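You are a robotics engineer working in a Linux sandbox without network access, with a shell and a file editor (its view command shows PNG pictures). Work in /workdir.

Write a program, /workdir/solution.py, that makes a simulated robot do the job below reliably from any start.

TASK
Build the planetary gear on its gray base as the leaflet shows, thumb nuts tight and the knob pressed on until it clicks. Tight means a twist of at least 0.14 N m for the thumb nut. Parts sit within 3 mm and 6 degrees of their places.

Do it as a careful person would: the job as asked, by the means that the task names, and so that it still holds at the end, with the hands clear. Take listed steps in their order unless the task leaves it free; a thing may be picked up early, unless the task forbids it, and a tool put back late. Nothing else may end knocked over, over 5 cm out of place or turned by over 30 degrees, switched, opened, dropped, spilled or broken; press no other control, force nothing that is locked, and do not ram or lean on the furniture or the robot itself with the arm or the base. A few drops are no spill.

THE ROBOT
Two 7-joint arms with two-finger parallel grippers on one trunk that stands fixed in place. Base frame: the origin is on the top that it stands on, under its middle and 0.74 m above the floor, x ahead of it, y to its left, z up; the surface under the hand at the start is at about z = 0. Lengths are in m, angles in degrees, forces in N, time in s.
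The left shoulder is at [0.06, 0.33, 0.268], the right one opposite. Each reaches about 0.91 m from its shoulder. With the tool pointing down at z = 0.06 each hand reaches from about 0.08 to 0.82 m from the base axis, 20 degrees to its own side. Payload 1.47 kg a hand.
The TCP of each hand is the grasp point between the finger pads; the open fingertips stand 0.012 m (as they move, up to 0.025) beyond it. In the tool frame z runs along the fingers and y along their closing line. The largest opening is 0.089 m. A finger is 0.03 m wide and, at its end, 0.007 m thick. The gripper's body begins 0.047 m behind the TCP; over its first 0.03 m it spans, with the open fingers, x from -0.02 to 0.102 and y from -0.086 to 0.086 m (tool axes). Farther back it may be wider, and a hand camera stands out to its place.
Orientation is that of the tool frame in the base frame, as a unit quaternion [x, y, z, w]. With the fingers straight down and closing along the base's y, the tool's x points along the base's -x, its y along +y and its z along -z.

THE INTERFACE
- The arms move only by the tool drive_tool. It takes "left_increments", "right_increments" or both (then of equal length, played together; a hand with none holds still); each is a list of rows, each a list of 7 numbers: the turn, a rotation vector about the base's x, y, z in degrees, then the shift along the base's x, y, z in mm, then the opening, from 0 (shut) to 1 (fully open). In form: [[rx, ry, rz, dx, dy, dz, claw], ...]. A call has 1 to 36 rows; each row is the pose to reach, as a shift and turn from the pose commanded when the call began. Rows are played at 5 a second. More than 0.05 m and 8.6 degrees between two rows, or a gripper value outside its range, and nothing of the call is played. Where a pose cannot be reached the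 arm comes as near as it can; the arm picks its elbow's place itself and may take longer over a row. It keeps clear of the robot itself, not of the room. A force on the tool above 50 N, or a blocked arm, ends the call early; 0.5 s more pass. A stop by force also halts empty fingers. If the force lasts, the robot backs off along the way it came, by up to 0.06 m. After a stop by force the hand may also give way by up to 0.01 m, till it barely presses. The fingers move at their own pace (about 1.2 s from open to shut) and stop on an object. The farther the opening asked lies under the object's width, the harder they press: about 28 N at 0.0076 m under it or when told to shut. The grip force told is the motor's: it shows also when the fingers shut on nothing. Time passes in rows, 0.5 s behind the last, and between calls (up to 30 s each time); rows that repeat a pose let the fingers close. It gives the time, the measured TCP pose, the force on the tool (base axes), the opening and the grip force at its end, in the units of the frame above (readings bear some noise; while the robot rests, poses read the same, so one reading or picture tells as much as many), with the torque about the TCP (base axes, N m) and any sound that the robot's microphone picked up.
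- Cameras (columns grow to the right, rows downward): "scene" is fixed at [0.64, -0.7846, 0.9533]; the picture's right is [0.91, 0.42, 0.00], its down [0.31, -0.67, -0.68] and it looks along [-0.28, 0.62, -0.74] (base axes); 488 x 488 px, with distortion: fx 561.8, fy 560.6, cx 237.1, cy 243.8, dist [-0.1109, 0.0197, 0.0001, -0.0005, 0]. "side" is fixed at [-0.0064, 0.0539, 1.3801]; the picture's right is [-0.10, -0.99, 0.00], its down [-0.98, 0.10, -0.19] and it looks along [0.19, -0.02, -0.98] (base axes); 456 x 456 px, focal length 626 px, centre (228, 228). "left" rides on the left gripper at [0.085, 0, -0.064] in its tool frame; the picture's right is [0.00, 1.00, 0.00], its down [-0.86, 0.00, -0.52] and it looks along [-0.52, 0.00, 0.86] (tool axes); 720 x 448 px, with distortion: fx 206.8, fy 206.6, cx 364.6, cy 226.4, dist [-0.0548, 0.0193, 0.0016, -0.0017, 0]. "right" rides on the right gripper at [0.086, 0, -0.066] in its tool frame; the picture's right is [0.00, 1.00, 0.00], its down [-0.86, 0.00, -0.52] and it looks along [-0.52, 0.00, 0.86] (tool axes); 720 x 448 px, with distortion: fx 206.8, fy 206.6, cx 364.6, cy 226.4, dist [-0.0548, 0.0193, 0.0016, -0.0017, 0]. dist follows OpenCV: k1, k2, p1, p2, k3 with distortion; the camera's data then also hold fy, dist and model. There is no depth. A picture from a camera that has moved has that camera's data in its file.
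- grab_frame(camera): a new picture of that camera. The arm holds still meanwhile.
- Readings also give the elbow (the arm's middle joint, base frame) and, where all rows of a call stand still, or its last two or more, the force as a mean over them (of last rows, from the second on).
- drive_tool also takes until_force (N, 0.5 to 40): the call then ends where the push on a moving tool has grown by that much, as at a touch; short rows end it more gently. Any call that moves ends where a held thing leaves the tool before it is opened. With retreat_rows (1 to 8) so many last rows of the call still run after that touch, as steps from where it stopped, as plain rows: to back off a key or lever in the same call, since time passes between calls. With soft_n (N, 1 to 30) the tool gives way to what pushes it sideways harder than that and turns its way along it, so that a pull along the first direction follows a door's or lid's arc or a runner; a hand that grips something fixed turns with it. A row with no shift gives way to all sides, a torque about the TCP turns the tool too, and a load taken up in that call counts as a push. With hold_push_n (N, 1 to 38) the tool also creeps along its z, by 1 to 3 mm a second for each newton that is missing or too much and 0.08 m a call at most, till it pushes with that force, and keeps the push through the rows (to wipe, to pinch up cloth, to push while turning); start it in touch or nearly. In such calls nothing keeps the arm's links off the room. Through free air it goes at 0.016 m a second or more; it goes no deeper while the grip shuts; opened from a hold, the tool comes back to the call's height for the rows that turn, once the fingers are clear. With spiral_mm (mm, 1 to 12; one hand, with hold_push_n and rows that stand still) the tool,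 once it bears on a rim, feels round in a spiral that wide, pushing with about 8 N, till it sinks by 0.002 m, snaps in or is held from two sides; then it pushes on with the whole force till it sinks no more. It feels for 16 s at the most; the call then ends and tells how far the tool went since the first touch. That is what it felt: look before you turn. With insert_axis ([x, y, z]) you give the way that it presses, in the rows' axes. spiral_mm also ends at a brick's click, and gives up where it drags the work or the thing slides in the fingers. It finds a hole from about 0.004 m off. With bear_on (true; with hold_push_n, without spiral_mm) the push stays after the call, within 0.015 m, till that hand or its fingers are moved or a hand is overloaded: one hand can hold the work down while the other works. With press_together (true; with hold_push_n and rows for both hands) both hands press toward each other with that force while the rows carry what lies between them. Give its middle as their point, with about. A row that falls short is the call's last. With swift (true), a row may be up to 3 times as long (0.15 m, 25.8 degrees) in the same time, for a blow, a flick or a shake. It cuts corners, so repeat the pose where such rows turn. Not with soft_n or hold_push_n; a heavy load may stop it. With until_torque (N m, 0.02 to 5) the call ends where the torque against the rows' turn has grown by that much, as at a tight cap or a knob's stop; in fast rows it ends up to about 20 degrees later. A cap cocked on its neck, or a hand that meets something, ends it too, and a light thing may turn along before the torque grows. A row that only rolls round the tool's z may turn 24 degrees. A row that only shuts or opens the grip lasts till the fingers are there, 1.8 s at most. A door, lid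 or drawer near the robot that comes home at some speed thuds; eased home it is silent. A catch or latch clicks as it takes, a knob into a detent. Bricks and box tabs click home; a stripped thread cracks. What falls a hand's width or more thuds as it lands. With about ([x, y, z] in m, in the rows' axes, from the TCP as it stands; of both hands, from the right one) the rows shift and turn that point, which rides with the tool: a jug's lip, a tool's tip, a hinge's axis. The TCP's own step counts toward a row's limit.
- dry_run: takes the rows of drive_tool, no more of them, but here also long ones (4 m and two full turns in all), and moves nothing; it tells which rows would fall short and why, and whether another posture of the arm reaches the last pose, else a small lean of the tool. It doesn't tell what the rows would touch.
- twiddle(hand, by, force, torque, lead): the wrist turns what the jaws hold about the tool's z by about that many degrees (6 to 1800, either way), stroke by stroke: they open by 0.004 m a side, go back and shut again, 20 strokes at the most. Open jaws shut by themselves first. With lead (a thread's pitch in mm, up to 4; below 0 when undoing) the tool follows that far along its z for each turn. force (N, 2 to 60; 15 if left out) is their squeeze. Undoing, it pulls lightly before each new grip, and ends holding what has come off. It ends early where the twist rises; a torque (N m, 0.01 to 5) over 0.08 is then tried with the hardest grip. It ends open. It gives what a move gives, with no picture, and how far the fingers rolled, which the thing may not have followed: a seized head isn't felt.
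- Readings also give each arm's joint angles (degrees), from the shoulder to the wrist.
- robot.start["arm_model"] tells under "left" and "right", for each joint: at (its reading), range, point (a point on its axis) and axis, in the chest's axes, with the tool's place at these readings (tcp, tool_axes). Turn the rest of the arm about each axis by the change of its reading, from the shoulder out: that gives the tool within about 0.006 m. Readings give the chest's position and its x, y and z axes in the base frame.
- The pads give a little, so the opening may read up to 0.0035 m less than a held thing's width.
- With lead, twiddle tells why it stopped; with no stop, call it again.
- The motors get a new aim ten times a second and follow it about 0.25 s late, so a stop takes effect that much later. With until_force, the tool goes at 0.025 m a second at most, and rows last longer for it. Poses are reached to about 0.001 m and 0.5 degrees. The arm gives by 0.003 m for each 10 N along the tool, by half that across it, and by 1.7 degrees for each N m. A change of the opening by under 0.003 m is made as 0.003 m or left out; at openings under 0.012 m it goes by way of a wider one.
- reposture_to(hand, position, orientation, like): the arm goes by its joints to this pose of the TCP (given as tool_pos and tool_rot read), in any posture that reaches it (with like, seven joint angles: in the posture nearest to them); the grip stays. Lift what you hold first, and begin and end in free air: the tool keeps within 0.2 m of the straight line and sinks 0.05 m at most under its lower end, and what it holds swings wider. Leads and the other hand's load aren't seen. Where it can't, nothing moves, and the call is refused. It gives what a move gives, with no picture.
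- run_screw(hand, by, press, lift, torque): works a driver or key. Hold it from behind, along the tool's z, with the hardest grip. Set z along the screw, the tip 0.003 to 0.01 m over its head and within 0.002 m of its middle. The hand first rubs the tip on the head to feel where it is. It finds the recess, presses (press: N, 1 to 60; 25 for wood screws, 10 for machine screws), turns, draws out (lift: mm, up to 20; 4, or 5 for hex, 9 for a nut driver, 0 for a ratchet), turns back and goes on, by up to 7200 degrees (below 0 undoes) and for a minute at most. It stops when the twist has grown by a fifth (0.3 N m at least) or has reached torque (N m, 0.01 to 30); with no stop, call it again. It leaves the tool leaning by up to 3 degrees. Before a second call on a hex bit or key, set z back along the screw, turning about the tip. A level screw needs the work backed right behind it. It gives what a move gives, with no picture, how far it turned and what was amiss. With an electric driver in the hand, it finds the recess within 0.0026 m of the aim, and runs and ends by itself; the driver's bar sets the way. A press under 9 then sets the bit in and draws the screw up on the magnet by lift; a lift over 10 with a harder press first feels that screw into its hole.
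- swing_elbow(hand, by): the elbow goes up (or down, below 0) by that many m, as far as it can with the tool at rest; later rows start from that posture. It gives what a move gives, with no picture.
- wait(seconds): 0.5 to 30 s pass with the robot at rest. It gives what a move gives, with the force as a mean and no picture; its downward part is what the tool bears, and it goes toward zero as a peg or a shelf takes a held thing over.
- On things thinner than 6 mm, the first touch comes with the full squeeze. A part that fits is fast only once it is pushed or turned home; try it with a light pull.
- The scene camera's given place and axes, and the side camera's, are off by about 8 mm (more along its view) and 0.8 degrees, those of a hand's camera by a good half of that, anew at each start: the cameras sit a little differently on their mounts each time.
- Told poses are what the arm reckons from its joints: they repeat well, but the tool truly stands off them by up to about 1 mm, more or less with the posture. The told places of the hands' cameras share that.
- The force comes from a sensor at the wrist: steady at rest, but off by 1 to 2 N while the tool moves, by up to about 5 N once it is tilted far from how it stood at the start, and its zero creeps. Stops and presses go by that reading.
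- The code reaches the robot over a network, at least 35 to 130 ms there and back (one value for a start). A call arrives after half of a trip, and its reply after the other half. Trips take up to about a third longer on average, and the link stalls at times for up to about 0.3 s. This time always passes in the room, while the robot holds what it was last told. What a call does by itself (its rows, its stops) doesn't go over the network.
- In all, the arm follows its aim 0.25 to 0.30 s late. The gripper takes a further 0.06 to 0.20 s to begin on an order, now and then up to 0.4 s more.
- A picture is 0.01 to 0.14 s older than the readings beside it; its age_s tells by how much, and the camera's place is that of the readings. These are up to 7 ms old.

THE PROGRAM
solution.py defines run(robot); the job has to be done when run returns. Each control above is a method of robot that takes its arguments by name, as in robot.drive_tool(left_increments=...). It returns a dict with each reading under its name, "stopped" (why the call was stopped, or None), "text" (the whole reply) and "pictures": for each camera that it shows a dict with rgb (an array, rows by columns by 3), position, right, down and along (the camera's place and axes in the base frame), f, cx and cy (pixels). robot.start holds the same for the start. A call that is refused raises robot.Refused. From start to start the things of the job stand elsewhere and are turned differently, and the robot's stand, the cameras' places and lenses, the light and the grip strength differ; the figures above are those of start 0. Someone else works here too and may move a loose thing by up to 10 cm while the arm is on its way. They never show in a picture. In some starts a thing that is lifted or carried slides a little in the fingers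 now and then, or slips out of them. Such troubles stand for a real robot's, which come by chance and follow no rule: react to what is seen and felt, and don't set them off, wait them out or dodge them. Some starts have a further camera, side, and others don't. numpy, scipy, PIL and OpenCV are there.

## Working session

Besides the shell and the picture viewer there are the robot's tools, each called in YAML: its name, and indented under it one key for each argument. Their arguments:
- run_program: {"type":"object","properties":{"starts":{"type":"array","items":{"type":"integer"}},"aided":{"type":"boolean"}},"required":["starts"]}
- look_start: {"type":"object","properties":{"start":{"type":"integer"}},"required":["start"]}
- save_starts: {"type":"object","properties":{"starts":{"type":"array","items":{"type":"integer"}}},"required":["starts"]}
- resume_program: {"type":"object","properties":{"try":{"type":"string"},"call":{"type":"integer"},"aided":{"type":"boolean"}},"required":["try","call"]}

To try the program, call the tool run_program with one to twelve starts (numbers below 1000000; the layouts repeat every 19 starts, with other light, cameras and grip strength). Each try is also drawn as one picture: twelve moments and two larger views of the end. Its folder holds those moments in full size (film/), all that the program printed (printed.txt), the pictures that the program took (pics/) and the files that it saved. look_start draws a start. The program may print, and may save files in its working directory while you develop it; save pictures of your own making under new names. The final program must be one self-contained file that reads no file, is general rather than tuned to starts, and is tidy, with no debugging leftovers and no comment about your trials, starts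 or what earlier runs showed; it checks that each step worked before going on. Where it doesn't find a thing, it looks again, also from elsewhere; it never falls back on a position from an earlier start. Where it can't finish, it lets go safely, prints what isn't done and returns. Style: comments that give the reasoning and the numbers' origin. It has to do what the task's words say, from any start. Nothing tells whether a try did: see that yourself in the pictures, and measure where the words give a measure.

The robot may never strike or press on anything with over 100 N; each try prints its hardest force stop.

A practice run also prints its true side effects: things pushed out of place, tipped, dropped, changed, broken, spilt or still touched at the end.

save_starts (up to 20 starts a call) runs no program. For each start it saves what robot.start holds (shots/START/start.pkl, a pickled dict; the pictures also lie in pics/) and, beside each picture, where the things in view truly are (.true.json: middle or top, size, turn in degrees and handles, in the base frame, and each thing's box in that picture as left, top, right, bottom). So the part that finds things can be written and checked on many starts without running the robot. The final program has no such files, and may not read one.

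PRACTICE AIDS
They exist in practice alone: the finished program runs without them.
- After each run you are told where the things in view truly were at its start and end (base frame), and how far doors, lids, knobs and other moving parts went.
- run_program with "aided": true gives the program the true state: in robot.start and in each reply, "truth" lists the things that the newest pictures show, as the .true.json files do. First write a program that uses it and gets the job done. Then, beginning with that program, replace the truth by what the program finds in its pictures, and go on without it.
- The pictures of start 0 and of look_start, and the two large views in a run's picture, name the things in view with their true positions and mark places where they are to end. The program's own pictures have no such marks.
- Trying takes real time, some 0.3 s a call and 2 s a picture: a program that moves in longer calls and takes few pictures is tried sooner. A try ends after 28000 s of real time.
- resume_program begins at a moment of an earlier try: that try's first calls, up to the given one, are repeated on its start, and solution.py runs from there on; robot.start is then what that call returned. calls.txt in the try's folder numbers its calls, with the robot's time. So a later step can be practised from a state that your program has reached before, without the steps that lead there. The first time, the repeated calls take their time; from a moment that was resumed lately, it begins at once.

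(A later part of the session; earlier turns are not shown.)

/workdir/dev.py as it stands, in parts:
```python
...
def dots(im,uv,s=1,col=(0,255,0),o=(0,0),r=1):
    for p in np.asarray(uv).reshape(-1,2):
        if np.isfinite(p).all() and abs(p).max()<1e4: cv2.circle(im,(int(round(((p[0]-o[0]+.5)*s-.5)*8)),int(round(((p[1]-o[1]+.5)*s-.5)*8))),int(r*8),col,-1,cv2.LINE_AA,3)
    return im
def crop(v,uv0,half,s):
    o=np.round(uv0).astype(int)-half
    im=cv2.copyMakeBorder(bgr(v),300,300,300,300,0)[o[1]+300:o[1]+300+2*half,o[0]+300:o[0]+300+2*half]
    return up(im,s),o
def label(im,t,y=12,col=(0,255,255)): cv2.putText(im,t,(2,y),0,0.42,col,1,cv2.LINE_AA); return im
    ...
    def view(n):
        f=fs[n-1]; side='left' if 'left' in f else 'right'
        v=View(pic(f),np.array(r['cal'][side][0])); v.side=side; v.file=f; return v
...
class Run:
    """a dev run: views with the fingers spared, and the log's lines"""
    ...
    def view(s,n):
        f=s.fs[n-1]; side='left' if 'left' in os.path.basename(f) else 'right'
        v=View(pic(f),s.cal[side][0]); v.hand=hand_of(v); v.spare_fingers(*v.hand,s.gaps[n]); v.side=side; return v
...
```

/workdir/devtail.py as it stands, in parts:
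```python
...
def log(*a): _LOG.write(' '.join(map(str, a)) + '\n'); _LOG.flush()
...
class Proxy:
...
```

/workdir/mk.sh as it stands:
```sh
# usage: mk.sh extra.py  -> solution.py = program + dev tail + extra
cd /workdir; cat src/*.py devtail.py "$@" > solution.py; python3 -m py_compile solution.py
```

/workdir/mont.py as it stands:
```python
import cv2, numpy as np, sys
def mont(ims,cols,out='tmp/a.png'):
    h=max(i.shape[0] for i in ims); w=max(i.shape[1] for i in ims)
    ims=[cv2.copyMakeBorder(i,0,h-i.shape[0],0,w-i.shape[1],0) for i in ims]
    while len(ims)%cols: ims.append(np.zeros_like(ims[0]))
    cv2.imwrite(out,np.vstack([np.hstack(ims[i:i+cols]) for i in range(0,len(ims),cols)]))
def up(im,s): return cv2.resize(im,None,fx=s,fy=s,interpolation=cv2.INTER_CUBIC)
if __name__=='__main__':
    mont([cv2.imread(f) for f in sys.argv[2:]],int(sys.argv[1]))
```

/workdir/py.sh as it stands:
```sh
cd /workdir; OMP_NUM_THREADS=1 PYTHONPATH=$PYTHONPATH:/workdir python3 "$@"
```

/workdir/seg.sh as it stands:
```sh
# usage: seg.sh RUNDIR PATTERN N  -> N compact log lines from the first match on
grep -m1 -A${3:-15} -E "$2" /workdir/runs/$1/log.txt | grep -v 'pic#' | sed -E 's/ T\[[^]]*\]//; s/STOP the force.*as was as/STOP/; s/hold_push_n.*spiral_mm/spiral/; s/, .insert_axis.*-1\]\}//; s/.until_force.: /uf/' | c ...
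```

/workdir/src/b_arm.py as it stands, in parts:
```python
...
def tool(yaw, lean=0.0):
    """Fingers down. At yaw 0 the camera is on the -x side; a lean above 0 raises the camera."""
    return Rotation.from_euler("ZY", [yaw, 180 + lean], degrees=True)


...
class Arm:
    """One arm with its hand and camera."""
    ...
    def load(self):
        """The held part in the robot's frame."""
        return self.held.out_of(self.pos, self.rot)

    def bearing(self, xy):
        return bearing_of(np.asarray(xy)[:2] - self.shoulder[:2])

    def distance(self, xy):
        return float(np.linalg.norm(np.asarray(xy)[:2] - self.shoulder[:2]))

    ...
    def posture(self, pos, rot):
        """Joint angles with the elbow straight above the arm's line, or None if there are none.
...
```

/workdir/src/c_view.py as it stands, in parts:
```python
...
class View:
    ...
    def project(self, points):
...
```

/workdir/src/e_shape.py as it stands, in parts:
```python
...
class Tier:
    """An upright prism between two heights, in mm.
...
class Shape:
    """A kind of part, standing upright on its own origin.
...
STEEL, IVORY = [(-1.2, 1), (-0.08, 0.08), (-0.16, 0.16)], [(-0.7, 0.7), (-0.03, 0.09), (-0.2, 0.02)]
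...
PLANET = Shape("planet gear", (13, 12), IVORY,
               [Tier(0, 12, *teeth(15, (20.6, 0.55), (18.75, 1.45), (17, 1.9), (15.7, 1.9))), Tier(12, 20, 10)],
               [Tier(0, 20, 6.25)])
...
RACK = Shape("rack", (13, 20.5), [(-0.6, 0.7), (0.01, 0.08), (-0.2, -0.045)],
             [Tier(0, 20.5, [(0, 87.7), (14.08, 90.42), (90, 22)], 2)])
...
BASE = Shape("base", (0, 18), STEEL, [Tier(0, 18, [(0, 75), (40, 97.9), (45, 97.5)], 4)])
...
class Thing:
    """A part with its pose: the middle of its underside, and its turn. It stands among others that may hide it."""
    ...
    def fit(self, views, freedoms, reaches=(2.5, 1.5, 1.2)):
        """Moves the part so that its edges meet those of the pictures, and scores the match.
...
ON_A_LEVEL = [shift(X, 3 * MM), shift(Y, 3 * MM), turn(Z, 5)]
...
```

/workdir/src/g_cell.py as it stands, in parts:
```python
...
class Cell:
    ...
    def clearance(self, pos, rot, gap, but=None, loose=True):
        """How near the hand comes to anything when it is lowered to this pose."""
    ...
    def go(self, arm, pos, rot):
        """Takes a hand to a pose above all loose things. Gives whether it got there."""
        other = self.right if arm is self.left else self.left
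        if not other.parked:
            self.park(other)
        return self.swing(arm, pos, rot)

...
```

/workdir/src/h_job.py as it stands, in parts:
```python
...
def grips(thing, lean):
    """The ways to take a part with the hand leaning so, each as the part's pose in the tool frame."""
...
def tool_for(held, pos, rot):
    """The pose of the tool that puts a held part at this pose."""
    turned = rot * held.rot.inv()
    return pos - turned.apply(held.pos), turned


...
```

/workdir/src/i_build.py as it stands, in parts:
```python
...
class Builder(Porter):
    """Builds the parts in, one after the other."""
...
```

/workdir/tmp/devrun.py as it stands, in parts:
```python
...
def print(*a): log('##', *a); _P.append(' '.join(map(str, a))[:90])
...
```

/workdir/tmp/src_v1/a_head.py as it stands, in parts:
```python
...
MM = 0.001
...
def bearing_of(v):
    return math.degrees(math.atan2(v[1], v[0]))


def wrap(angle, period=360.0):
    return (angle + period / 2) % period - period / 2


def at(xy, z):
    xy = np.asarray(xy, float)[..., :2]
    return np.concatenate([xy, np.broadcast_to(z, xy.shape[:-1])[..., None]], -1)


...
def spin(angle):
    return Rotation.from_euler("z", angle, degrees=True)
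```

View /workdir/runs/034_start59/film.png

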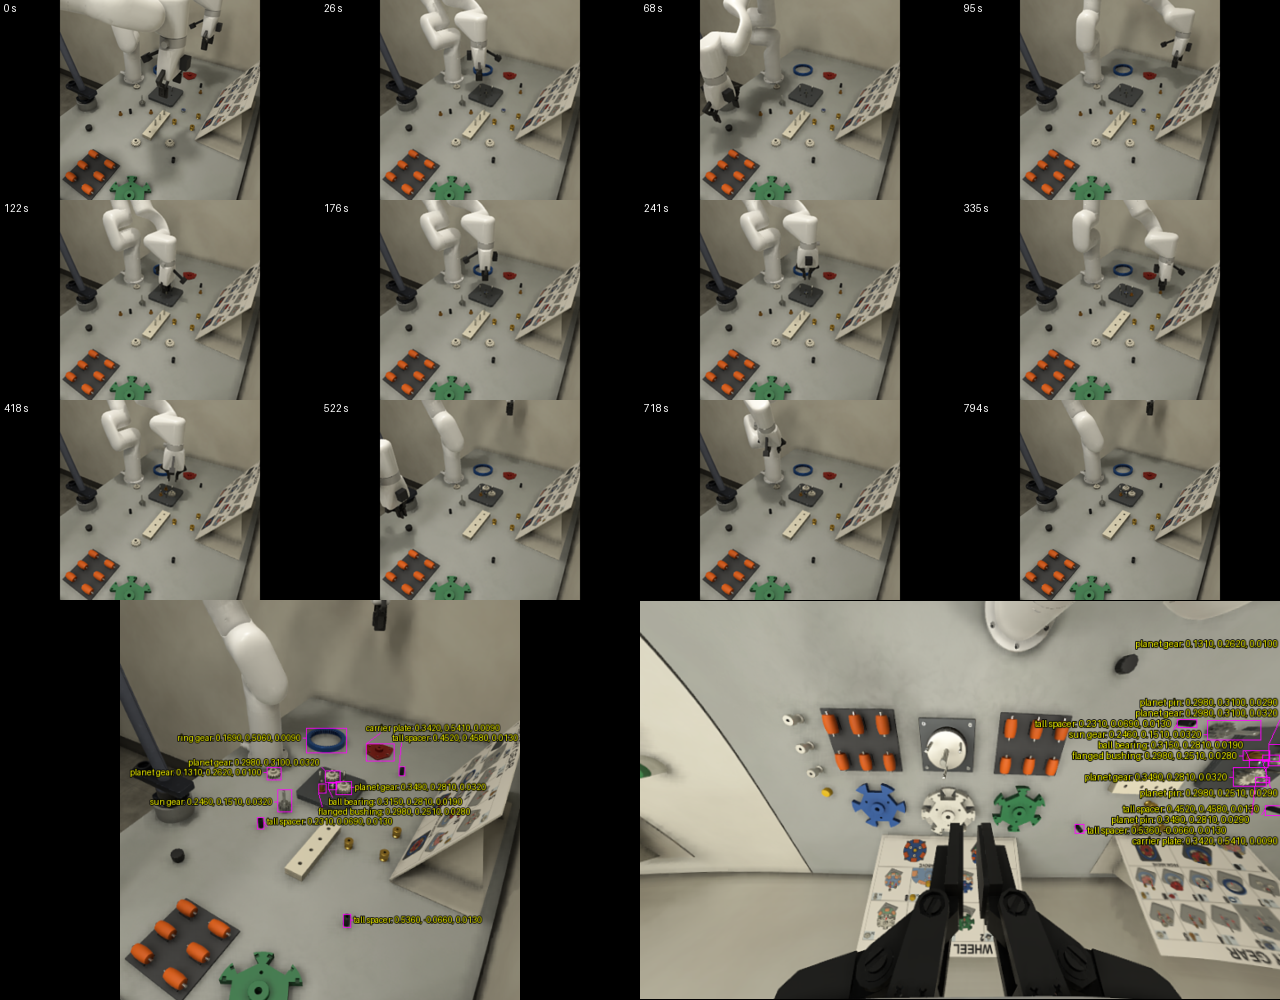

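```bash
cd /workdir; sh seg.sh 034_start59 '#F bearing' 44 140; echo; sh seg.sh 034_start60 '#F bearing' 24 140; echo; grep -n -B1 -A6 "^ *264 \|^ *266 " runs/034_start59/calls.txt | cut -c1-400 | head -30
```

```text
#F bearing bea[450 218]71 kno[134 -115]85 spa[452 460]82 thu[448 120]73 spa[232 69]84 bus[318 123]65 bus[471 405]72 car[346 541]65 bus[196 3
  66 repo l 103 [451.6 217.3 139.9] y164.9 F[-0.1 0.1 0.3] g88.7   
  68 driv l 109 [450.5 218.7 50.3] y165.1 F[-0.4 -0.2 0.1] g35.5 {uf5}  
  70 driv l 111 [449.8 218.0 31.0] y165.1 F[-0.4 -0.3 0.1] g35.5 {uf5}  
  71 driv l 112 [449.8 218.0 31.0] y165.1 F[-0.3 0.2 0.2] g22.0   
  72 driv l 114 [449.4 217.7 50.6] y165.1 F[-0.3 -0.2 -0.3] g22.0   
  73 driv l 116 [449.1 217.7 159.8] y165.1 F[-0.4 0.0 -0.3] g22.0   
  74 repo l 118 [316.0 281.0 159.7] y-179.8 F[-0.6 0.3 -0.1] g22.0   
  75 driv l 120 [315.3 280.8 78.7] y-179.8 F[-0.7 0.0 -0.3] g22.0   
#H bear pic 32 [-0.0 0.2 0.3] m0.36 [-0.0 0.5 1.4] m0.35 took [0.0 0.0 0.0] TRUE [0.8 0.1 0.8] yaw 0 tilt 0
#B 0.6 m0.58 True
  77 driv l 122 [315.0 281.4 52.8] y-179.8 F[-0.3 -0.1 -0.3] g22.0 {uf4}  
  78 driv l 124 [315.3 280.6 46.7] y-179.7 F[-0.5 -0.1 -0.1] g21.5 {uf8} STOP 
#H bear pic 33 [0.0 -0.1 -0.3] m0.27 [-0.0 0.7 1.7] m0.42 took [0.0 0.0 0.0] TRUE [0.8 0.3 0.8] yaw 0 tilt 6
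  80 driv l 129 [314.0 279.8 43.7] y-180.0 F[-0.7 -0.1 0.3] g21.5 {'spiral': 2 STOP it sank and bears again, or is held from two sides [('th
  81 driv l 130 [313.9 279.8 43.6] y-180.0 F[-0.6 -0.3 -0.4] g28.8   
  82 driv l 132 [313.8 279.9 89.2] y-180.0 F[-0.3 -0.3 -0.4] g28.8   
#C bear pic 34 [0.0 0.0 -0.6] m0.32 [-0.0 0.0 2.7] m0.43 NOT yaw -0 TRUE [-1.3 -1.3 2.0] yaw 0 tilt 16
## The bearing: it doesn't seem to sit in its place.
  84 driv l 133 [313.9 279.9 89.1] y-180.0 F[-0.5 -0.3 -0.2] g35.5   
  85 driv l 135 [313.7 279.5 133.9] y-180.0 F[-0.5 0.0 -0.2] g35.5   
  86 driv l 136 [314.0 279.6 140.5] y-180.0 F[-0.4 -0.2 -0.3] g35.5   
  87 repo l 140 [316.1 280.8 140.3] y34.1 F[-0.6 -0.3 -0.4] g35.5   
  89 repo l 142 [316.0 281.0 140.0] y124.1 F[-0.3 -0.2 -0.4] g35.5   
  91 repo l 145 [316.1 281.3 139.8] y-145.8 F[-0.4 -0.1 -0.2] g35.5   
  93 repo l 148 [316.0 281.3 139.8] y-55.8 F[-0.3 -0.2 -0.4] g35.5   
#S bear pic 38 at [315 281] 4 views 1s [315.0 282.0 17.6] tilt 12 m0.61 TRUE [-1.0 -2.0 1.4] yaw 0 tilt 16
#F bearing bea[316 283]61 kno[134 -115]85 spa[452 460]82 spa[232 69]84 bus[318 123]65 bus[471 405]72 car[346 541]65 bus[196 35]64 pla[485 4]
  95 repo l 151 [270.7 621.1 380.3] y29.4 F[-0.7 -0.1 -0.4] g35.5   
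  96 repo r 154 [305.3 277.2 139.4] y-159.3 F[0.3 1.0 -0.1] g88.7   
  97 driv r 158 [306.0 277.5 66.2] y-159.5 F[0.6 0.8 0.1] g35.5 {uf5}  
  99 driv r 160 [306.4 276.2 44.3] y-162.6 F[0.2 0.5 0.4] g36.0 {uf5}  
 100 driv r 161 [306.5 276.3 44.6] y-162.6 F[0.9 0.5 1.2] g22.0   
 101 driv r 163 [306.3 276.3 64.9] y-162.6 F[0.5 0.6 0.0] g0.0  STOP the held thing left the tool; the commanded pose i 
## The bearing: it slipped out of the fingers.

#F bearing bea[511 27]59 kno[260 25]83 rac[417 -9]86 pla[99 27]64 bus[147 121]72 bus[237 -136]78 pla[438 170]63 car[445 386]68 spa[417 -132]
  66 repo l 102 [511.3 26.7 140.2] y0.1 F[-0.2 0.1 -0.3] g88.8   
  68 driv l 108 [511.1 27.5 50.9] y0.2 F[-0.1 0.0 -0.4] g35.1 {uf5}  
  70 driv l 110 [510.9 27.9 30.1] y-0.3 F[-0.1 0.1 -0.3] g35.1 {uf5}  
  71 driv l 112 [511.1 27.7 30.3] y-0.3 F[-0.3 0.2 -0.6] g21.9   
  72 driv l 113 [511.3 27.3 50.7] y-0.3 F[-0.2 -0.1 -0.8] g21.9   
  73 driv l 115 [510.8 28.2 159.5] y-0.3 F[-0.3 0.1 -1.0] g21.9   
  74 repo l 118 [315.9 181.0 160.1] y120.3 F[-0.1 -0.1 -0.6] g21.9   
  75 driv l 120 [315.6 181.4 77.7] y120.1 F[-0.5 0.0 -0.4] g21.9   
#H bear pic 32 [0.3 0.1 -0.5] m0.52 [0.3 0.1 -0.7] m0.52 took [0.0 0.0 0.0] TRUE [0.5 -0.7 0.1] yaw 0 tilt 0
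#B 1.0 m0.75 True
  77 driv l 122 [316.2 181.2 51.8] y120.1 F[0.1 0.0 -0.4] g21.9 {uf4}  
  78 driv l 124 [316.0 180.6 47.8] y120.1 F[-0.3 0.1 0.4] g21.9 {uf8} STOP 
#H bear pic 33 [0.3 0.2 -0.3] m0.62 [0.3 0.3 -0.3] m0.62 took [0.0 0.0 0.0] TRUE [1.2 -1.6 0.0] yaw 0 tilt 3
  80 driv l 139 [313.6 181.3 43.3] y119.9 F[0.7 0.6 0.6] g21.3 {'spiral': 2 STOP it sank and bears again, or is held from two sides [('the l
  81 driv l 140 [313.5 181.3 43.3] y119.9 F[0.2 -0.1 0.0] g28.4   
  82 driv l 142 [312.9 181.5 88.5] y119.9 F[0.0 0.0 -0.3] g28.4   
#C bear pic 34 [0.0 0.0 0.4] m0.31 [0.0 0.0 5.0] m0.39 NOT yaw -0 TRUE [-0.7 -0.3 3.0] yaw 0 tilt 19
## The bearing: it doesn't seem to sit in its place.
  84 driv l 144 [313.0 181.4 88.5] y119.9 F[0.1 0.0 -0.4] g35.6   

263-263 449.7 s grab_frame
264:264 452.2 s drive_tool
265-265 452.2 s grab_frame
266:266 453.1 s drive_tool
267-267 454.4 s drive_tool
268-268 456.0 s drive_tool
269-269 457.4 s drive_tool
270-270 461.4 s reposture_to
271-271 468.4 s reposture_to
272-272 468.5 s grab_frame
```

```bash
cd /workdir; cat > tmp/t20.py <<'E'
from dev import *
s=pickle.load(open('/workdir/shots/0/start.pkl','rb'))
m=s['arm_model']['left']
for k in m: print(k, np.round(m[k],3).tolist())
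print(s['chest position'])
import json
for st in range(19):
    D='/workdir/shots/%d'%st
    T={}
    for f in glob.glob(D+'/pics/*.true.json'):
        j=json.load(open(f)); j=j['things'] if isinstance(j,dict) and 'things' in j else j
        for t in j: T[(t['name'],tuple(np.round(t.get('centre',t.get('middle')),3)))]=t
    s=pickle.load(open(D+'/start.pkl','rb'))
    class R: start=s
    L=Arm(R,'left'); Rr=Arm(R,'right')
    near=sorted((L.distance(np.array(k[1])),k[0][:12],k[1][:2]) for k in T)[:2]
    print(st,np.round(L.shoulder,3),[(round(a,3),b,tuple(map(float,c))) for a,b,c in near])
E
sh py.sh tmp/t20.py
```

```text
at [39.37, -13.29, -13.78, 123.91, -3.54, 68.98, -152.91]
range [[-175.0, 175.0], [-116.0, 118.0], [-175.0, 175.0], [-3.0, 181.0], [-175.0, 175.0], [-95.0, 178.0], [-175.0, 175.0]]
point [[0.06, 0.33, 0.0], [0.06, 0.33, 0.0], [0.008, 0.373, 0.285], [0.054, 0.351, 0.297], [0.366, 0.196, 0.247], [0.366, 0.196, 0.247], [0.433, 0.162, 0.15]]
axis [[0.0, 0.0, -1.0], [0.634, 0.773, 0.0], [0.178, -0.146, -0.973], [0.437, 0.898, -0.055], [-0.831, 0.426, 0.358], [0.457, 0.889, 0.003], [-0.002, -0.002, 1.0]]Traceback (most recent call last):
  File "/workdir/tmp/t20.py", line 4, in <module>
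    for k in m: print(k, np.round(m[k],3).tolist())
                         ~~~~~~~~^^^^^^^^
    return _wrapfunc(a, 'round', decimals=decimals, out=out)
    return _wrapit(obj, method, *args, **kwds)
    result = getattr(arr, method)(*args, **kwds)
numpy._core._exceptions._UFuncOutputCastingError: Cannot cast ufunc 'multiply' output from dtype('float64') to dtype('bool') with casting rule 'same_kind'
```

```bash
cd /workdir; sed -i '/^for k in m/d' tmp/t20.py; sh py.sh tmp/t20.py; for d in runs/03[24]_*; do echo "$d $(grep -A11 -m1 '#F bearing' $d/log.txt | grep -E 'until_force.: 8' | cut -c1-90)"; done; grep -h "#H bear" runs/03[24]_*/log.txt | sed -E 's/.*TRUE/TRUE/' | tr '\n' ';'
```

```text
[0.0002, 0.0001, 0.2681]
0 [0.06  0.33  0.268] [(0.197, 'ring gear', (0.247, 0.267)), (0.341, 'sun gear', (0.169, 0.007))]
1 [0.06  0.33  0.268] [(0.168, 'ring gear', (0.226, 0.355)), (0.27, 'planet gear', (0.168, 0.082))]
2 [0.06  0.33  0.268] [(0.098, 'planet gear', (0.131, 0.262)), (0.207, 'ring gear', (0.169, 0.506))]
3 [0.06  0.33  0.268] [(0.227, 'flanged bush', (0.145, 0.12)), (0.249, 'ring gear', (0.279, 0.449))]
4 [0.06  0.33  0.268] [(0.183, 'planet gear', (0.152, 0.172)), (0.239, 'sun gear', (0.109, 0.096))]
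5 [0.06  0.33  0.268] [(0.202, 'tall spacer', (0.111, 0.135)), (0.244, 'ring gear', (0.215, 0.519))]
6 [0.06  0.33  0.268] [(0.186, 'ring gear', (0.236, 0.268)), (0.259, 'flanged bush', (0.211, 0.119))]
7 [0.06  0.33  0.268] [(0.168, 'flanged bush', (0.14, 0.182)), (0.186, 'ring gear', (0.238, 0.384))]
8 [0.06  0.33  0.268] [(0.192, 'planet gear', (0.183, 0.183)), (0.211, 'ring gear', (0.266, 0.377))]
9 [0.06  0.33  0.268] [(0.128, 'planet gear', (0.179, 0.376)), (0.168, 'planet gear', (0.192, 0.227))]
10 [0.06  0.33  0.268] [(0.261, 'ring gear', (0.299, 0.434)), (0.313, 'planet gear', (0.151, 0.03))]
11 [0.06  0.33  0.268] [(0.183, 'ring gear', (0.184, 0.464)), (0.236, 'planet gear', (0.178, 0.125))]
12 [0.06  0.33  0.268] [(0.171, 'planet gear', (0.155, 0.188)), (0.272, 'ring gear', (0.305, 0.447))]
13 [0.06  0.33  0.268] [(0.14, 'planet gear', (0.147, 0.22)), (0.217, 'ring gear', (0.271, 0.38))]
14 [0.06  0.33  0.268] [(0.159, 'planet gear', (0.137, 0.191)), (0.25, 'tall spacer', (0.199, 0.122))]
15 [0.06  0.33  0.268] [(0.161, 'planet gear', (0.165, 0.208)), (0.242, 'ring gear', (0.268, 0.454))]
16 [0.06  0.33  0.268] [(0.252, 'flanged bush', (0.14, 0.091)), (0.266, 'ring gear', (0.325, 0.353))]
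17 [0.06  0.33  0.268] [(0.168, 'ring gear', (0.228, 0.331)), (0.185, 'flanged bush', (0.209, 0.22))]
18 [0.06  0.33  0.268] [(0.166, 'ring gear', (0.196, 0.426)), (0.254, 'tall spacer', (0.178, 0.105))]
runs/032_start47 
runs/032_start48 
runs/032_start49 
runs/032_start50 
runs/034_start54 
runs/034_start55 
runs/034_start56 
runs/034_start57 
runs/034_start58 
runs/034_start59 
runs/034_start60 
runs/034_start61 
TRUE [-0.4 0.6 -2.5] yaw 0 tilt 0;TRUE [-1.0 0.0 -1.9] yaw 0 tilt 3;TRUE [-0.6 0.4 -2.0] yaw 0 tilt 3;TRUE [1.1 0.6 -0.1] yaw 0 tilt 0;TRUE [0.9 0.4 0.1] yaw 0 tilt 1;TRUE [1.2 0.1 0.6] yaw 0 tilt 7;TRUE [0.9 -1.1 -0.2] yaw 0 tilt 0;TRUE [0.0 -0.7 -0.4] yaw 0 tilt 0;TRUE [0.1 -0.5 0.5] yaw 0 tilt 2;TRUE [0.2 -0.4 0.3] yaw 0 tilt 3;TRUE [-0.9 2.3 -0.8] yaw 0 tilt 0;TRUE [-2.4 0.0 -0.5] yaw 0 tilt 0;TRUE [-1.6 0.2 0.5] yaw 0 tilt 1;TRUE [-1.9 2.2 -0.3] yaw 0 tilt 0;TRUE [-2.0 2.0 0.3] yaw 0 tilt 1;TRUE [0.7 0.1 -0.5] yaw 0 tilt 0;TRUE [0.1 0.6 -0.0] yaw 0 tilt 1;TRUE [1.5 -0.3 -0.2] yaw 0 tilt 0;TRUE [2.1 -0.1 -0.1] yaw 0 tilt 1;TRUE [0.8 0.1 0.8] yaw 0 tilt 0;TRUE [0.8 0.3 0.8] yaw 0 tilt 6;TRUE [0.5 -0.7 0.1] yaw 0 tilt 0;TRUE [1.2 -1.6 0.0] yaw 0 tilt 3;TRUE [-0.3 -0.1 0.1] yaw 0 tilt 0;TRUE [0.1 0.3 0.1] yaw 0 tilt 0;
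```

```bash
cd /workdir; grep -E '^#' runs/034_start58/log.txt | sed -n 5,42p | cut -c1-150
```

```text
#B 0.5 m0.53 True
#H bear pic 34 [0.0 0.2 -0.3] m0.23 [-0.0 0.2 -1.6] m0.29 took [0.0 0.0 0.0] TRUE [2.1 -0.1 -0.1] yaw 0 tilt 1
#C bear pic 35 [0.0 -0.1 -1.1] m0.57 [0.0 -0.1 -1.1] m0.57 ok yaw -0 TRUE [0.4 1.2 0.0] yaw 0 tilt 0
#B now [314.6 78.6 0.0] 0.27
#F pin pin[440 -83]0 pin[435 -123]0 pin[431 -163]0
#H pin pic 42 [0.1 -0.0 -1.8] m0.01 [0.3 -0.0 -29.2] m0.19 took [0.0 0.0 0.0] TRUE [-0.7 4.1 -0.4] yaw 0 tilt 1
#B 0.7 m0.64 True
#H pin pic 43 [-0.1 0.0 0.6] m0.17 [-0.1 -0.0 2.1] m0.25 took [0.0 0.0 0.0] TRUE [0.4 3.7 -0.3] yaw 0 tilt 0
#C pin pic 44 [-0.0 -0.0 0.1] m0.38 [-0.0 -0.0 0.2] m0.38 ok yaw -0 TRUE [0.7 1.2 0.0] yaw 0 tilt 0
#B now [314.6 78.7 0.0] 0.31
#F pin pin[435 -123]0 pin[431 -163]0
## The pin: things no longer stand where they were seen.
#F pin pin[437 -80]0 pin[442 -40]0
## The pin: it is no longer where it was seen.
#S pin pic 55 at [437 -81] 4 views 3s [564.9 -76.8 9.2] tilt 89 m0.46 TRUE [-121.9 38.8 19.8] yaw 0 tilt 0
#F pin pin[565 -100]46 pin[441 -41]0
## The pin: the fingers didn't close on it.
#S pin pic 60 at [565 -100] 4 views 3s [587.2 -29.0 10.2] tilt 91 m0.52 TRUE [-144.2 -9.0 18.8] yaw 0 tilt 0
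#F pin pin[586 -6]52 pin[441 -41]0
## The pin: no hand can get at it.
#F pin pin[441 -41]0
#H pin pic 63 [-0.0 -0.0 0.3] m0.12 [0.0 -0.0 -28.4] m0.17 took [0.0 0.0 0.0] TRUE [1.1 0.1 -0.5] yaw 0 tilt 1
#B 1.1 m0.56 True
#H pin pic 64 [0.0 -0.0 -0.0] m0.38 [0.0 -0.0 -0.1] m0.38 took [0.0 0.0 0.0] TRUE [0.6 -0.1 -0.2] yaw 0 tilt 0
#C pin pic 65 [0.0 -0.0 -0.6] m0.18 [0.0 -0.0 -0.6] m0.18 ok yaw 0 TRUE [0.4 1.2 0.0] yaw 0 tilt 0
#F pin pin[438 -81]0
## The pin: it is no longer where it was seen.
#S pin pic 71 at [438 -81] 4 views 3s [340.9 -1.2 16.6] tilt 90 m0.41 TRUE [8.1 81.2 12.4] yaw 0 tilt 0
#F pin pin[364 -1]41
## The pin: no hand can get at it.
#F pin pin[440 -80]0
## The pin: things no longer stand where they were seen.
#F pin pin[432 -132]0
## The pin: things no longer stand where they were seen.
#F pin pin[438 -81]0
## The pin: it is no longer where it was seen.
#S pin pic 91 at [438 -82] 4 views 3s [433.6 -120.5 29.6] tilt 2 m0.45 TRUE [0.4 1.5 -0.6] yaw 0 tilt 0
#F pin pin[433 -121]45
```

```bash
cd /workdir; cat > tmp/t21.py <<'E'
from dev import *
r=Run('/workdir/runs/034_start58')
ims=[]
for n in (40,41,49,50,69,70):
    v=r.view(n); uv=v.project(np.array([0.436,-0.103,0.02]))
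    im,o=crop(v,uv,105,2); label(im,'%d %s'%(n,v.side))
    dots(im,v.project(np.array([[0.444,-0.038,0.052],[0.439,-0.078,0.052],[0.434,-0.117,0.052]])),2,(0,0,255),o,2)
    ims.append(im)
cv2.imwrite('/workdir/tmp/a.png',np.vstack([np.hstack(ims[:3]),np.hstack(ims[3:])]))
E
sh py.sh tmp/t21.py; sh seg.sh 034_start58 '#F pin pin.440 -83' 12; grep -n "pic#4[01] " -B1 runs/034_start58/log.txt | cut -c1-100
```

```text
#F pin pin[440 -83]0 pin[435 -123]0 pin[431 -163]0
 109 repo l 195 [440.5 -82.7 139.5] y128.4 F[-0.4 0.1 0.3] g28.9   
 111 driv l 199 [440.0 -83.4 92.1] y128.6 F[-0.4 0.2 0.3] g21.9 {uf5}  
 113 driv l 202 [440.6 -81.9 47.9] y128.4 F[-0.2 0.2 0.1] g21.9 {uf5}  
 114 driv l 203 [440.8 -81.8 48.1] y128.4 F[0.4 0.3 0.6] g8.1   
 115 driv l 205 [440.7 -81.5 68.0] y128.4 F[-0.1 0.0 -0.1] g8.1   
 116 driv l 206 [440.6 -81.1 159.3] y128.4 F[-0.3 0.3 -0.2] g8.1   
 117 repo l 208 [348.4 79.3 160.3] y90.5 F[-0.3 -0.1 0.3] g8.1   
 118 driv l 210 [347.5 78.8 89.5] y89.8 F[-0.5 0.3 0.1] g8.1   
#H pin pic 42 [0.1 -0.0 -1.8] m0.01 [0.3 -0.0 -29.2] m0.19 took [0.0 0.0 0.0] TRUE [-0.7 4.1 -0.4] yaw 0 tilt 1
121- 109 repo l 195 [440.5 -82.7 139.5] y128.4 F[-0.4 0.1 0.3] T[-0.01 -0.05 0.01] g28.9   
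122: 110 pic#40 left
123- 111 driv l 199 [440.0 -83.4 92.1] y128.6 F[-0.4 0.2 0.3] T[-0.02 -0.05 0.01] g21.9 {'until_forc
124: 112 pic#41 left
```

View /workdir/tmp/a.png

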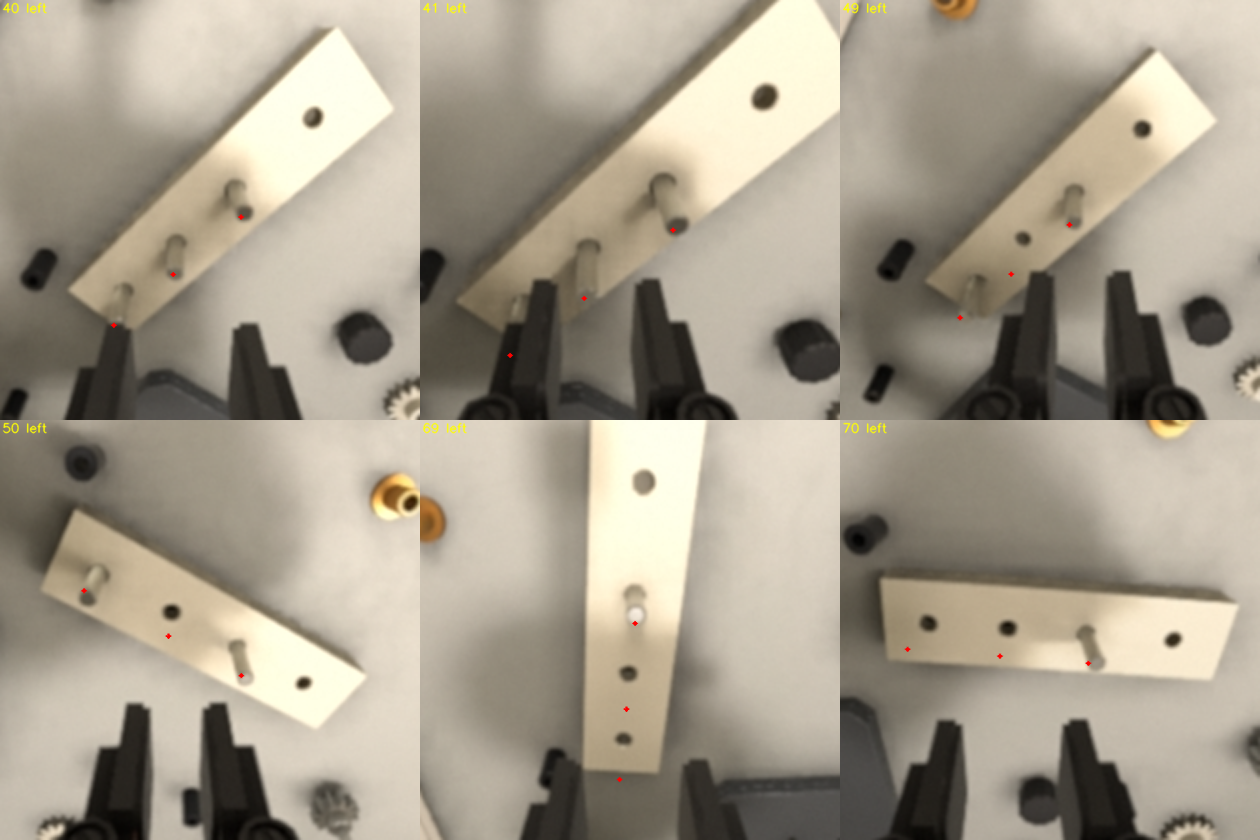

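```bash
cd /workdir; cat > tmp/x1.py <<'E'
def run(robot):
    robot = Proxy(robot); c = Builder(robot)
    c.base = np.array([0.315, 0.28]); c.left.wall = c.base[1] + 0.49
    for arm in c.arms: arm.base = Thing(BASE, (0.315, 0.28, 0), spin(0))
    def dry(arm, pos, rot, above=0.12):
        rows = []
        for p in (pos + Z * above, pos):
            rows.append([*map(float, (rot * arm.aim_rot.inv()).as_rotvec(degrees=True)), *map(float, (p - arm.aim) / MM), 0.4])
        return robot.r.dry_run(**{arm.side + '_increments': rows})
    first = True
    for xy in ((0.131, 0.262),):
        th = Thing(PLANET, at(xy, 0.0), spin(0))
        for arm in c.arms:
            c.go(arm, at((0.22, 0.18), 0.16), tool(arm.bearing((0.22, 0.18)) + 180))
            for lean in (0, 15, -15, 30, -30, 45, 55):
                out = ''
                for held in grips(th, lean)[::2]:
                    pos, rot = tool_for(held, th.pos, th.rot)
                    r = dry(arm, pos, rot)
                    if first: log({k: v for k, v in r.items() if k != 'pictures'}); first = False
                    yaw = bearing_of(rot.apply(Y)) - 90
                    log(arm.side[0], lean, '%.0f' % wrap(yaw - arm.bearing(xy)), 'cl%.0f' % (1000 * c.clearance(pos, rot, 0.035)), 'P' if arm.posture(pos, rot) is not None else '-', r['text'][:260].replace('\n', ' '))
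E
sh mk.sh tmp/x1.py
```

```text
(no output)
```

run_program:
  starts: [59]

```text
start 59: the program ran to its end; ended at 29 s after 172 calls; force stops 0; side effects: none; picture: runs/035_start59/film.png
truly, at the start (base frame, m): ball bearing middle [0.45, 0.216, 0.006], turned -40.0 degrees; planet pin middle [0.387, 0.13, 0.029], turned -90.0 degrees; flanged bushing middle [0.471, 0.404, 0.01], turned 0.0 degrees; planet gear middle [0.362, -0.067, 0.01], turned 18.0 degrees; tall spacer middle [0.536, -0.066, 0.013], turned 81.0 degrees; planet pin middle [0.387, 0.09, 0.029], turned -90.0 degrees; flanged bushing middle [0.195, 0.035, 0.01], turned -80.0 degrees; planet gear middle [0.485, 0.003, 0.01], turned -11.0 degrees; tall spacer middle [0.452, 0.458, 0.013], turned 2.0 degrees; planet pin middle [0.387, 0.05, 0.029], turned -90.0 degrees; flanged bushing middle [0.317, 0.122, 0.01], turned -2.0 degrees; planet gear middle [0.131, 0.262, 0.01], turned -162.0 degrees; tall spacer middle [0.231, 0.069, 0.013], turned 155.0 degrees; sun gear middle [0.246, 0.151, 0.032], turned 35.0 degrees; ring gear middle [0.169, 0.506, 0.009], turned -135.0 degrees; carrier plate middle [0.342, 0.541, 0.009], turned -105.0 degrees
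truly, at the end (base frame, m): ball bearing middle [0.45, 0.216, 0.006], turned -40.0 degrees; planet pin middle [0.387, 0.13, 0.029], turned -90.0 degrees; flanged bushing middle [0.471, 0.404, 0.01], turned 0.0 degrees; planet gear middle [0.362, -0.067, 0.01], turned 18.0 degrees; tall spacer middle [0.536, -0.066, 0.013], turned 81.0 degrees; planet pin middle [0.387, 0.09, 0.029], turned -90.0 degrees; flanged bushing middle [0.195, 0.035, 0.01], turned -80.0 degrees; planet gear middle [0.485, 0.003, 0.01], turned -11.0 degrees; tall spacer middle [0.452, 0.458, 0.013], turned 2.0 degrees; planet pin middle [0.387, 0.05, 0.029], turned -90.0 degrees; flanged bushing middle [0.317, 0.122, 0.01], turned -2.0 degrees; planet gear middle [0.131, 0.262, 0.01], turned -162.0 degrees; tall spacer middle [0.231, 0.069, 0.013], turned 155.0 degrees; sun gear middle [0.246, 0.151, 0.032], turned 35.0 degrees; ring gear middle [0.169, 0.506, 0.009], turned -135.0 degrees; carrier plate middle [0.342, 0.541, 0.009], turned -105.0 degrees
```

```bash
cd /workdir; head -4 runs/035_start59/log.txt | cut -c1-900; grep -E '^[lr] ' runs/035_start59/log.txt | sed -E 's/^([lr] -?[0-9]+ -?[0-9]+ cl-?[0-9]+ .) (.*)/\2/' | sed -E 's/[0-9.]+/N/g' | sort | uniq -c | sort -rn | head -12 | cut -c1-330
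```

```text
   1 repo r 6 [269.5 -419.9 380.0] y1.8 F[-0.3 0.2 -0.1] T[-0.03 -0.04 0.00] g88.7   
   2 repo l 10 [219.9 179.9 160.4] y136.7 F[0.0 0.1 0.4] T[-0.01 -0.01 0.00] g88.7   
{'stopped': None, 'text': "left hand would fall short: row 1, 2 (row 1: the arm would meet the robot's body; short by 0.049 m and 55.0 degrees; no clear posture reaches the last pose from here)", 'left hand would fall short': "row 1, 2 (row 1: the arm would meet the robot's body; short by 0.049 m and 55.0 degrees; no clear posture reaches the last pose from here)"}
l 0 44 cl-25 - left hand would fall short: row 1, 2 (row 1: the arm would meet the robot's body; short by 0.049 m and 55.0 degrees; no clear posture reaches the last pose from here)
     68 right hand would fall short: row N, N (row N: the arm would meet the other arm; short by N m and N degrees; no clear posture reaches the last pose from here)
     59 left hand would fall short: row N, N (row N: the arm would meet the robot's body; short by N m and N degrees; no clear posture reaches the last pose from here)
      7 right hand would fall short: row N, N (row N: the arm would meet the other arm; short by N m and N degrees; no clear posture reaches the last pose from here; it does with the tool turned by [N, N, N] degrees about the base axes)
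      6 left hand would fall short: row N, N (row N: the arm would meet the robot's body; short by N m and N degrees; no clear posture reaches the last pose from here; it does with the tool turned by [N, N, N] degrees about the base axes)
      6 left hand would fall short: row N, N (row N: joint N, N at its end (N is at the shoulder); short by N m and N degrees; no clear posture reaches the last pose from here)
      5 right hand would fall short: row N, N (row N: the arm would meet the other arm; short by N m and N degrees; another posture of the arm reaches the last pose)
      5 every row is in reach
      2 right hand would fall short: row N, N (row N: the arm would meet the other arm; short by N m and N degrees; no clear posture reaches the last pose from here; it does with the tool turned by [N, N, -N] degrees about the base axes)
      2 left hand would fall short: row N, N (row N: the arm would meet the robot's body; short by N m and N degrees; no clear posture reaches the last pose from here; it does with the tool turned by [N, N, -N] degrees about the base axes)
      2 left hand would fall short: row N, N (row N: joint N at its end (N is at the shoulder); short by N m and N degrees; no clear posture reaches the last pose from here)
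      2 left hand would fall short: row N (row N: the arm would meet the robot's body; short by N m and N degrees; no clear posture reaches the last pose from here; it does with the tool turned by [N, N, N] degrees about the base axes)
      1 right hand would fall short: row N, N (row N: the arm would meet the other arm; short by N m and N degrees; no clear posture reaches the last pose from here; it does with the tool turned by [N, -N, -N] degrees about the base axes)
```

```bash
cd /workdir; grep -E '^l ' runs/035_start59/log.txt | sed -E 's/left hand would fall short: row [0-9, ]+//; s/the arm would meet the robot.s body/BODY/; s/no clear posture reaches the last pose from here/NO/; s/it does with the tool turned by (\[[^]]*\]).*/T\1/; s/another posture.*/OTHER/; s/short by [0-9.]+ m and [0-9.]+ degrees; //; s/at its end \(1 is at the shoulder\)//; s/every row is in reach/OK/; s/row //; s/[();]//g' | awk '{k=$2; $1="";$2=""; a[k]=a[k] " |" $0} END{for(k in a) print k ":" a[k]}' | sed -E 's/  +/ /g; s/1: BODY NO/x/g' | sort -n
```

```text
-30: | 44 cl-66 - x | 74 cl-47 - x | 104 cl-14 - x | 134 cl7 - x | 164 cl14 P OK | -166 cl14 P 2: BODY NO T[11.0, -6.0, -7.0] | -136 cl8 P x | -106 cl-11 - x | -76 cl-44 - x | -46 cl-66 - x | -16 cl-81 - x | 14 cl-84 - x
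-15: | 44 cl-45 - x | 74 cl-50 - x | 104 cl-34 - x | 134 cl-10 - x | 164 cl-13 - x T[4.0, 14.0, 3.0] | -166 cl-14 - x | -136 cl-8 - x | -106 cl-33 - x | -76 cl-49 - x | -46 cl-44 - x | -16 cl-68 - x | 14 cl-70 - x
0: | 44 cl-25 - x | 74 cl-43 - x | 104 cl-44 - x | 134 cl-27 - x | 164 cl-43 - x T[8.0, 29.0, 0.0] | -166 cl-44 - x T[-8.0, 29.0, 0.0] | -136 cl-25 - x | -106 cl-43 - x | -76 cl-44 - x | -46 cl-27 - x | -16 cl-53 - x | 14 cl-56 - x
15: | 44 cl-14 - x | 74 cl-33 - x | 104 cl-49 - x | 134 cl-44 - x | 164 cl-68 - x T[26.0, 15.0, 0.0] | -166 cl-70 - x T[28.0, 8.0, 5.0] | -136 cl-45 - x | -106 cl-50 - x | -76 cl-34 - x | -46 cl-11 - x | -16 cl-45 - x T[26.0, 15.0, 0.0] | 14 cl-47 - x
30: | 44 cl-6 P x | 74 cl-11 - x | 104 cl-44 - x | 134 cl-66 - 1: joint 2, 4 NO | 164 cl-81 - 1: joint 2, 4 NO | -166 cl-84 - x | -136 cl-66 - x | -106 cl-47 - x | -76 cl-14 - x | -46 cl-5 - x | -16 cl-19 - x T[5.0, 13.0, 5.0] | 14 cl-20 - x T[13.0, 5.0, -5.0]
45: | 44 cl11 - x | 74 cl6 P x | 104 cl-30 - x | 134 cl-74 - 1: joint 2, 4 NO | 164 cl-71 - 1: joint 4 NO | -166 cl-71 - 1: joint 4 NO | -136 cl-77 - x | -106 cl-34 - x | -76 cl3 P x | -46 cl11 - 2: BODY NO T[0.0, 11.0, 11.0] | -16 cl13 - OK | 14 cl13 - OK
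55: | 44 cl-18 - x T[12.0, 21.0, -17.0] | 74 cl9 - x | 104 cl-23 - x | 134 cl-69 - 1: joint 2, 4 NO | 164 cl-80 - 1: joint 2, 4 NO | -166 cl-76 - x | -136 cl-73 - 1: joint 2, 4 NO | -106 cl-26 - x | -76 cl-7 - x | -46 cl13 - 2: BODY NO T[0.0, 9.0, 12.0] | -16 cl21 - OK | 14 cl11 - OK
```

```bash
cd /workdir; for d in runs/034_start54 runs/034_start61 runs/02[6-9]_* runs/03[012]_*; do grep -B4 -m3 -H "left the tool\|## .*slipped" $d/log.txt | grep -v "pic#\|#[FHB]" | sed -E 's/ T\[[^]]*\]//; s/runs.//; s/.log.txt//; s/ F\[[^]]*\]//; s/STOP the held.*/LEFT/' | cut -c1-90; done | head -70
```

```text
034_start54-  70 driv l 107 [216.7 -267.0 33.4] y104.9 g35.6 {'until_force': 5}  
034_start54-  71 driv l 109 [216.6 -267.1 33.5] y104.9 g22.0   
034_start54-  72 driv l 110 [217.1 -266.8 53.1] y104.9 g22.0   
034_start54-  73 driv l 112 [216.8 -267.4 149.6] y104.9 g22.0   
034_start54:  74 repo l 114 [472.9 47.8 160.1] y118.1 g0.0  LEFT
034_start54:## The bearing: it slipped out of the fingers.
034_start61- 234 driv l 405 [147.1 171.1 41.6] y2.1 g34.5 {'until_force': 5}  
034_start61- 235 driv l 406 [146.9 170.9 40.6] y2.1 g20.0   
034_start61- 236 driv l 408 [146.9 171.1 61.3] y2.2 g20.0   
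034_start61- 237 driv l 410 [146.9 171.2 160.1] y2.1 g20.0   
034_start61: 238 repo l 414 [201.7 -143.3 160.0] y120.1 g0.0  LEFT
034_start61:## The planet gear: it slipped out of the fingers.
027_start38- 264 driv r 401 [147.5 -203.9 63.1] y75.2 g33.4   
027_start38- 266 driv r 403 [148.5 -203.6 41.2] y75.6 g33.4 {'until_force': 5}  
027_start38- 267 driv r 404 [148.6 -203.5 41.4] y75.7 g19.4   
027_start38: 268 driv r 406 [148.4 -203.9 61.0] y75.6 g0.0  LEFT
027_start38:## planet gear: it slipped out of the fingers; trying again
027_start42- 212 driv l 322 [255.9 -78.3 38.9] y113.0 g34.4 {'until_force': 5}  
027_start42- 213 driv l 324 [255.9 -78.2 39.1] y113.0 g20.0   
027_start42- 214 driv l 326 [255.8 -78.1 58.7] y113.0 g20.0   
027_start42: 215 driv l 327 [256.8 -78.3 104.9] y113.0 g0.0  LEFT
027_start42:## planet gear: it slipped out of the fingers; trying again
028_start11-  20 driv l 36 [305.6 -79.5 56.7] y90.8 g57.3   
028_start11-  21 driv l 38 [305.6 -79.9 26.5] y90.6 g57.3 {'until_force': 6}  
028_start11-  22 driv l 39 [305.7 -80.0 27.3] y90.8 g41.6   
028_start11-  23 driv l 41 [305.9 -80.0 47.5] y90.8 g41.6   
028_start11:  24 driv l 42 [305.9 -79.4 113.4] y90.6 g9.1  LEFT
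028_start38- 153 driv l 233 [460.4 26.1 27.2] y126.8 g56.2 {'until_force': 6}  
028_start38- 154 driv l 235 [460.0 26.4 27.4] y126.8 g41.4   
028_start38- 155 driv l 236 [459.7 26.9 46.7] y126.8 g41.4   
028_start38- 156 driv l 238 [459.7 26.9 160.1] y126.8 g41.4   
028_start38: 157 driv l 239 [399.5 26.5 159.7] y126.8 g14.4  LEFT
--
028_start38- 205 driv l 309 [231.7 -110.2 26.8] y76.7 g41.4   
028_start38- 206 driv l 310 [232.3 -110.0 47.3] y76.7 g41.4   
028_start38- 207 driv l 312 [232.0 -109.9 160.5] y76.7 g41.4   
028_start38- 208 driv l 313 [172.0 -109.7 160.0] y76.7 g41.4   
028_start38: 209 driv l 314 [232.2 -109.4 160.1] y76.7 g28.5  LEFT
028_start41- 237 driv l 382 [437.8 168.0 46.8] y147.0 g41.6   
028_start41- 238 driv l 384 [437.6 168.0 160.1] y147.0 g41.6   
028_start41- 239 driv l 386 [377.7 168.6 159.5] y147.0 g41.6   
028_start41- 240 driv l 387 [438.6 168.3 159.6] y147.0 g41.6   
028_start41: 241 driv l 389 [437.5 168.6 41.4] y147.0 g24.0  LEFT
--
028_start41- 303 driv l 486 [235.4 -139.1 30.2] y-177.3 g12.0   
028_start41- 304 driv l 488 [235.2 -138.9 50.2] y-177.3 g12.0   
028_start41- 305 driv l 489 [234.8 -138.9 159.9] y-177.3 g12.0   
028_start41- 306 driv l 491 [174.8 -139.2 159.8] y-177.3 g12.0   
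028_start41: 307 driv l 492 [235.4 -139.5 159.5] y-177.3 g0.0  LEFT
030_start46- 488 driv l 1142 [334.4 113.3 89.0] y123.1 g31.6   
030_start46- 489 driv l 1143 [334.1 113.1 89.0] y123.1 g20.8   
030_start46- 490 driv l 1144 [334.3 112.9 89.0] y120.5 g20.8   
030_start46-## Stopped: a thumb nut doesn't get tight. Not done: thumb nut, thumb nut, thu
030_start46: 491 driv l 1145 [335.0 113.2 139.7] y120.3 g0.0  LEFT
--
030_start46-    return self.finish(reply, guarded=bool(options))
030_start46-           ~~~~~~~~~~~^^^^^^^^^^^^^^^^^^^^^^^^^^^^^^
030_start46-  File "solution.py", line 188, in finish
030_start46-    raise Setback(stop)
030_start46:<run_path>.Setback: stopped in row 2 (left hand): the held thing left the tool
```

```bash
cd /workdir; cat > tmp/t22.py <<'E'
from dev import *
for D,ns,guess in (('034_start58',(69,70,68,71),(0.436,-0.104,83)),):
    r=Run('/workdir/runs/'+D); V=[r.view(n) for n in ns]
    rack=Thing(RACK,(guess[0],guess[1],0),spin(guess[2])).fit(V,ON_A_LEVEL,(8,6,4,2,1.5,1.2)); print(rack.pos,rack.yaw,rack.merit)
    for x in (-60,-14.5,25.5,65.5):
        res=[]
        for rad in (4,4.3,4.6,5):
            H=Shape('h',(1,1),STEEL,[Tier(0,0.2,rad)])
            h=Thing(H,rack.pos+rack.rot.apply([x*MM,0,20.3*MM]),spin(0)).fit(V,ON_A_LEVEL,(6,4,2,1.5,1.2))
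            res.append((round(h.merit,2),rad,np.round(rack.rot.inv().apply(h.pos-rack.pos)*1000,1).tolist()))
        print(x,max(res))
E
sh py.sh tmp/t22.py; ls runs/03[2-4]_*/search*.pkl | wc -l; cat tmp/t11.py
```

```text
[ 0.43520736 -0.10667833  0.        ] 83.7088306592999 0.7769343664729534
-60 (0.8, 4, [-60.2, -0.1, 20.3])
-14.5 (0.54, 5, [-14.1, -0.0, 20.3])
25.5 (0.88, 4, [25.7, -0.0, 20.3])
65.5 (0.85, 4, [65.6, 0.1, 20.3])
47
import os,sys; os.chdir('/workdir'); sys.path.insert(0,'.')
from dev import *
import collections
from multiprocessing import Pool
def job(D):
    r=rec(D); st=pickle.load(open('shots/0/start.pkl','rb'))
    class R: start=st
    c=Builder(R); t0=time.time()
    for arm in c.arms: b=r['cal'][arm.side][1]; arm.base=Thing(BASE,at(b,0.0),spin(b[2]))
    c.base=c.left.base.pos[:2]; c.left.wall=c.base[1]+0.49
    for n in r['survey']+[x[0] for x in r['close']][::2]: c.note(cview(r,n),KINDS)
    o=D[-7:]+' %.0fs '%(time.time()-t0)
    for sh in KINDS+[PIN]:
        T=[t for t in c.things if t.shape is sh]; tr=[x['centre'] for x in r['truth'] if KIND[x['name']] is sh]
        o+=' '+sh.name[:4]+':'+','.join('%.0f'%(t.merit*100)+('!' if tr and min(np.hypot(*(t.pos-x)[:2]) for x in tr)>0.007 else '') for t in T)


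    return o
cv2.setNumThreads(1)
with Pool(2) as p: print('\n'.join(p.map(job,RUNS)))
```

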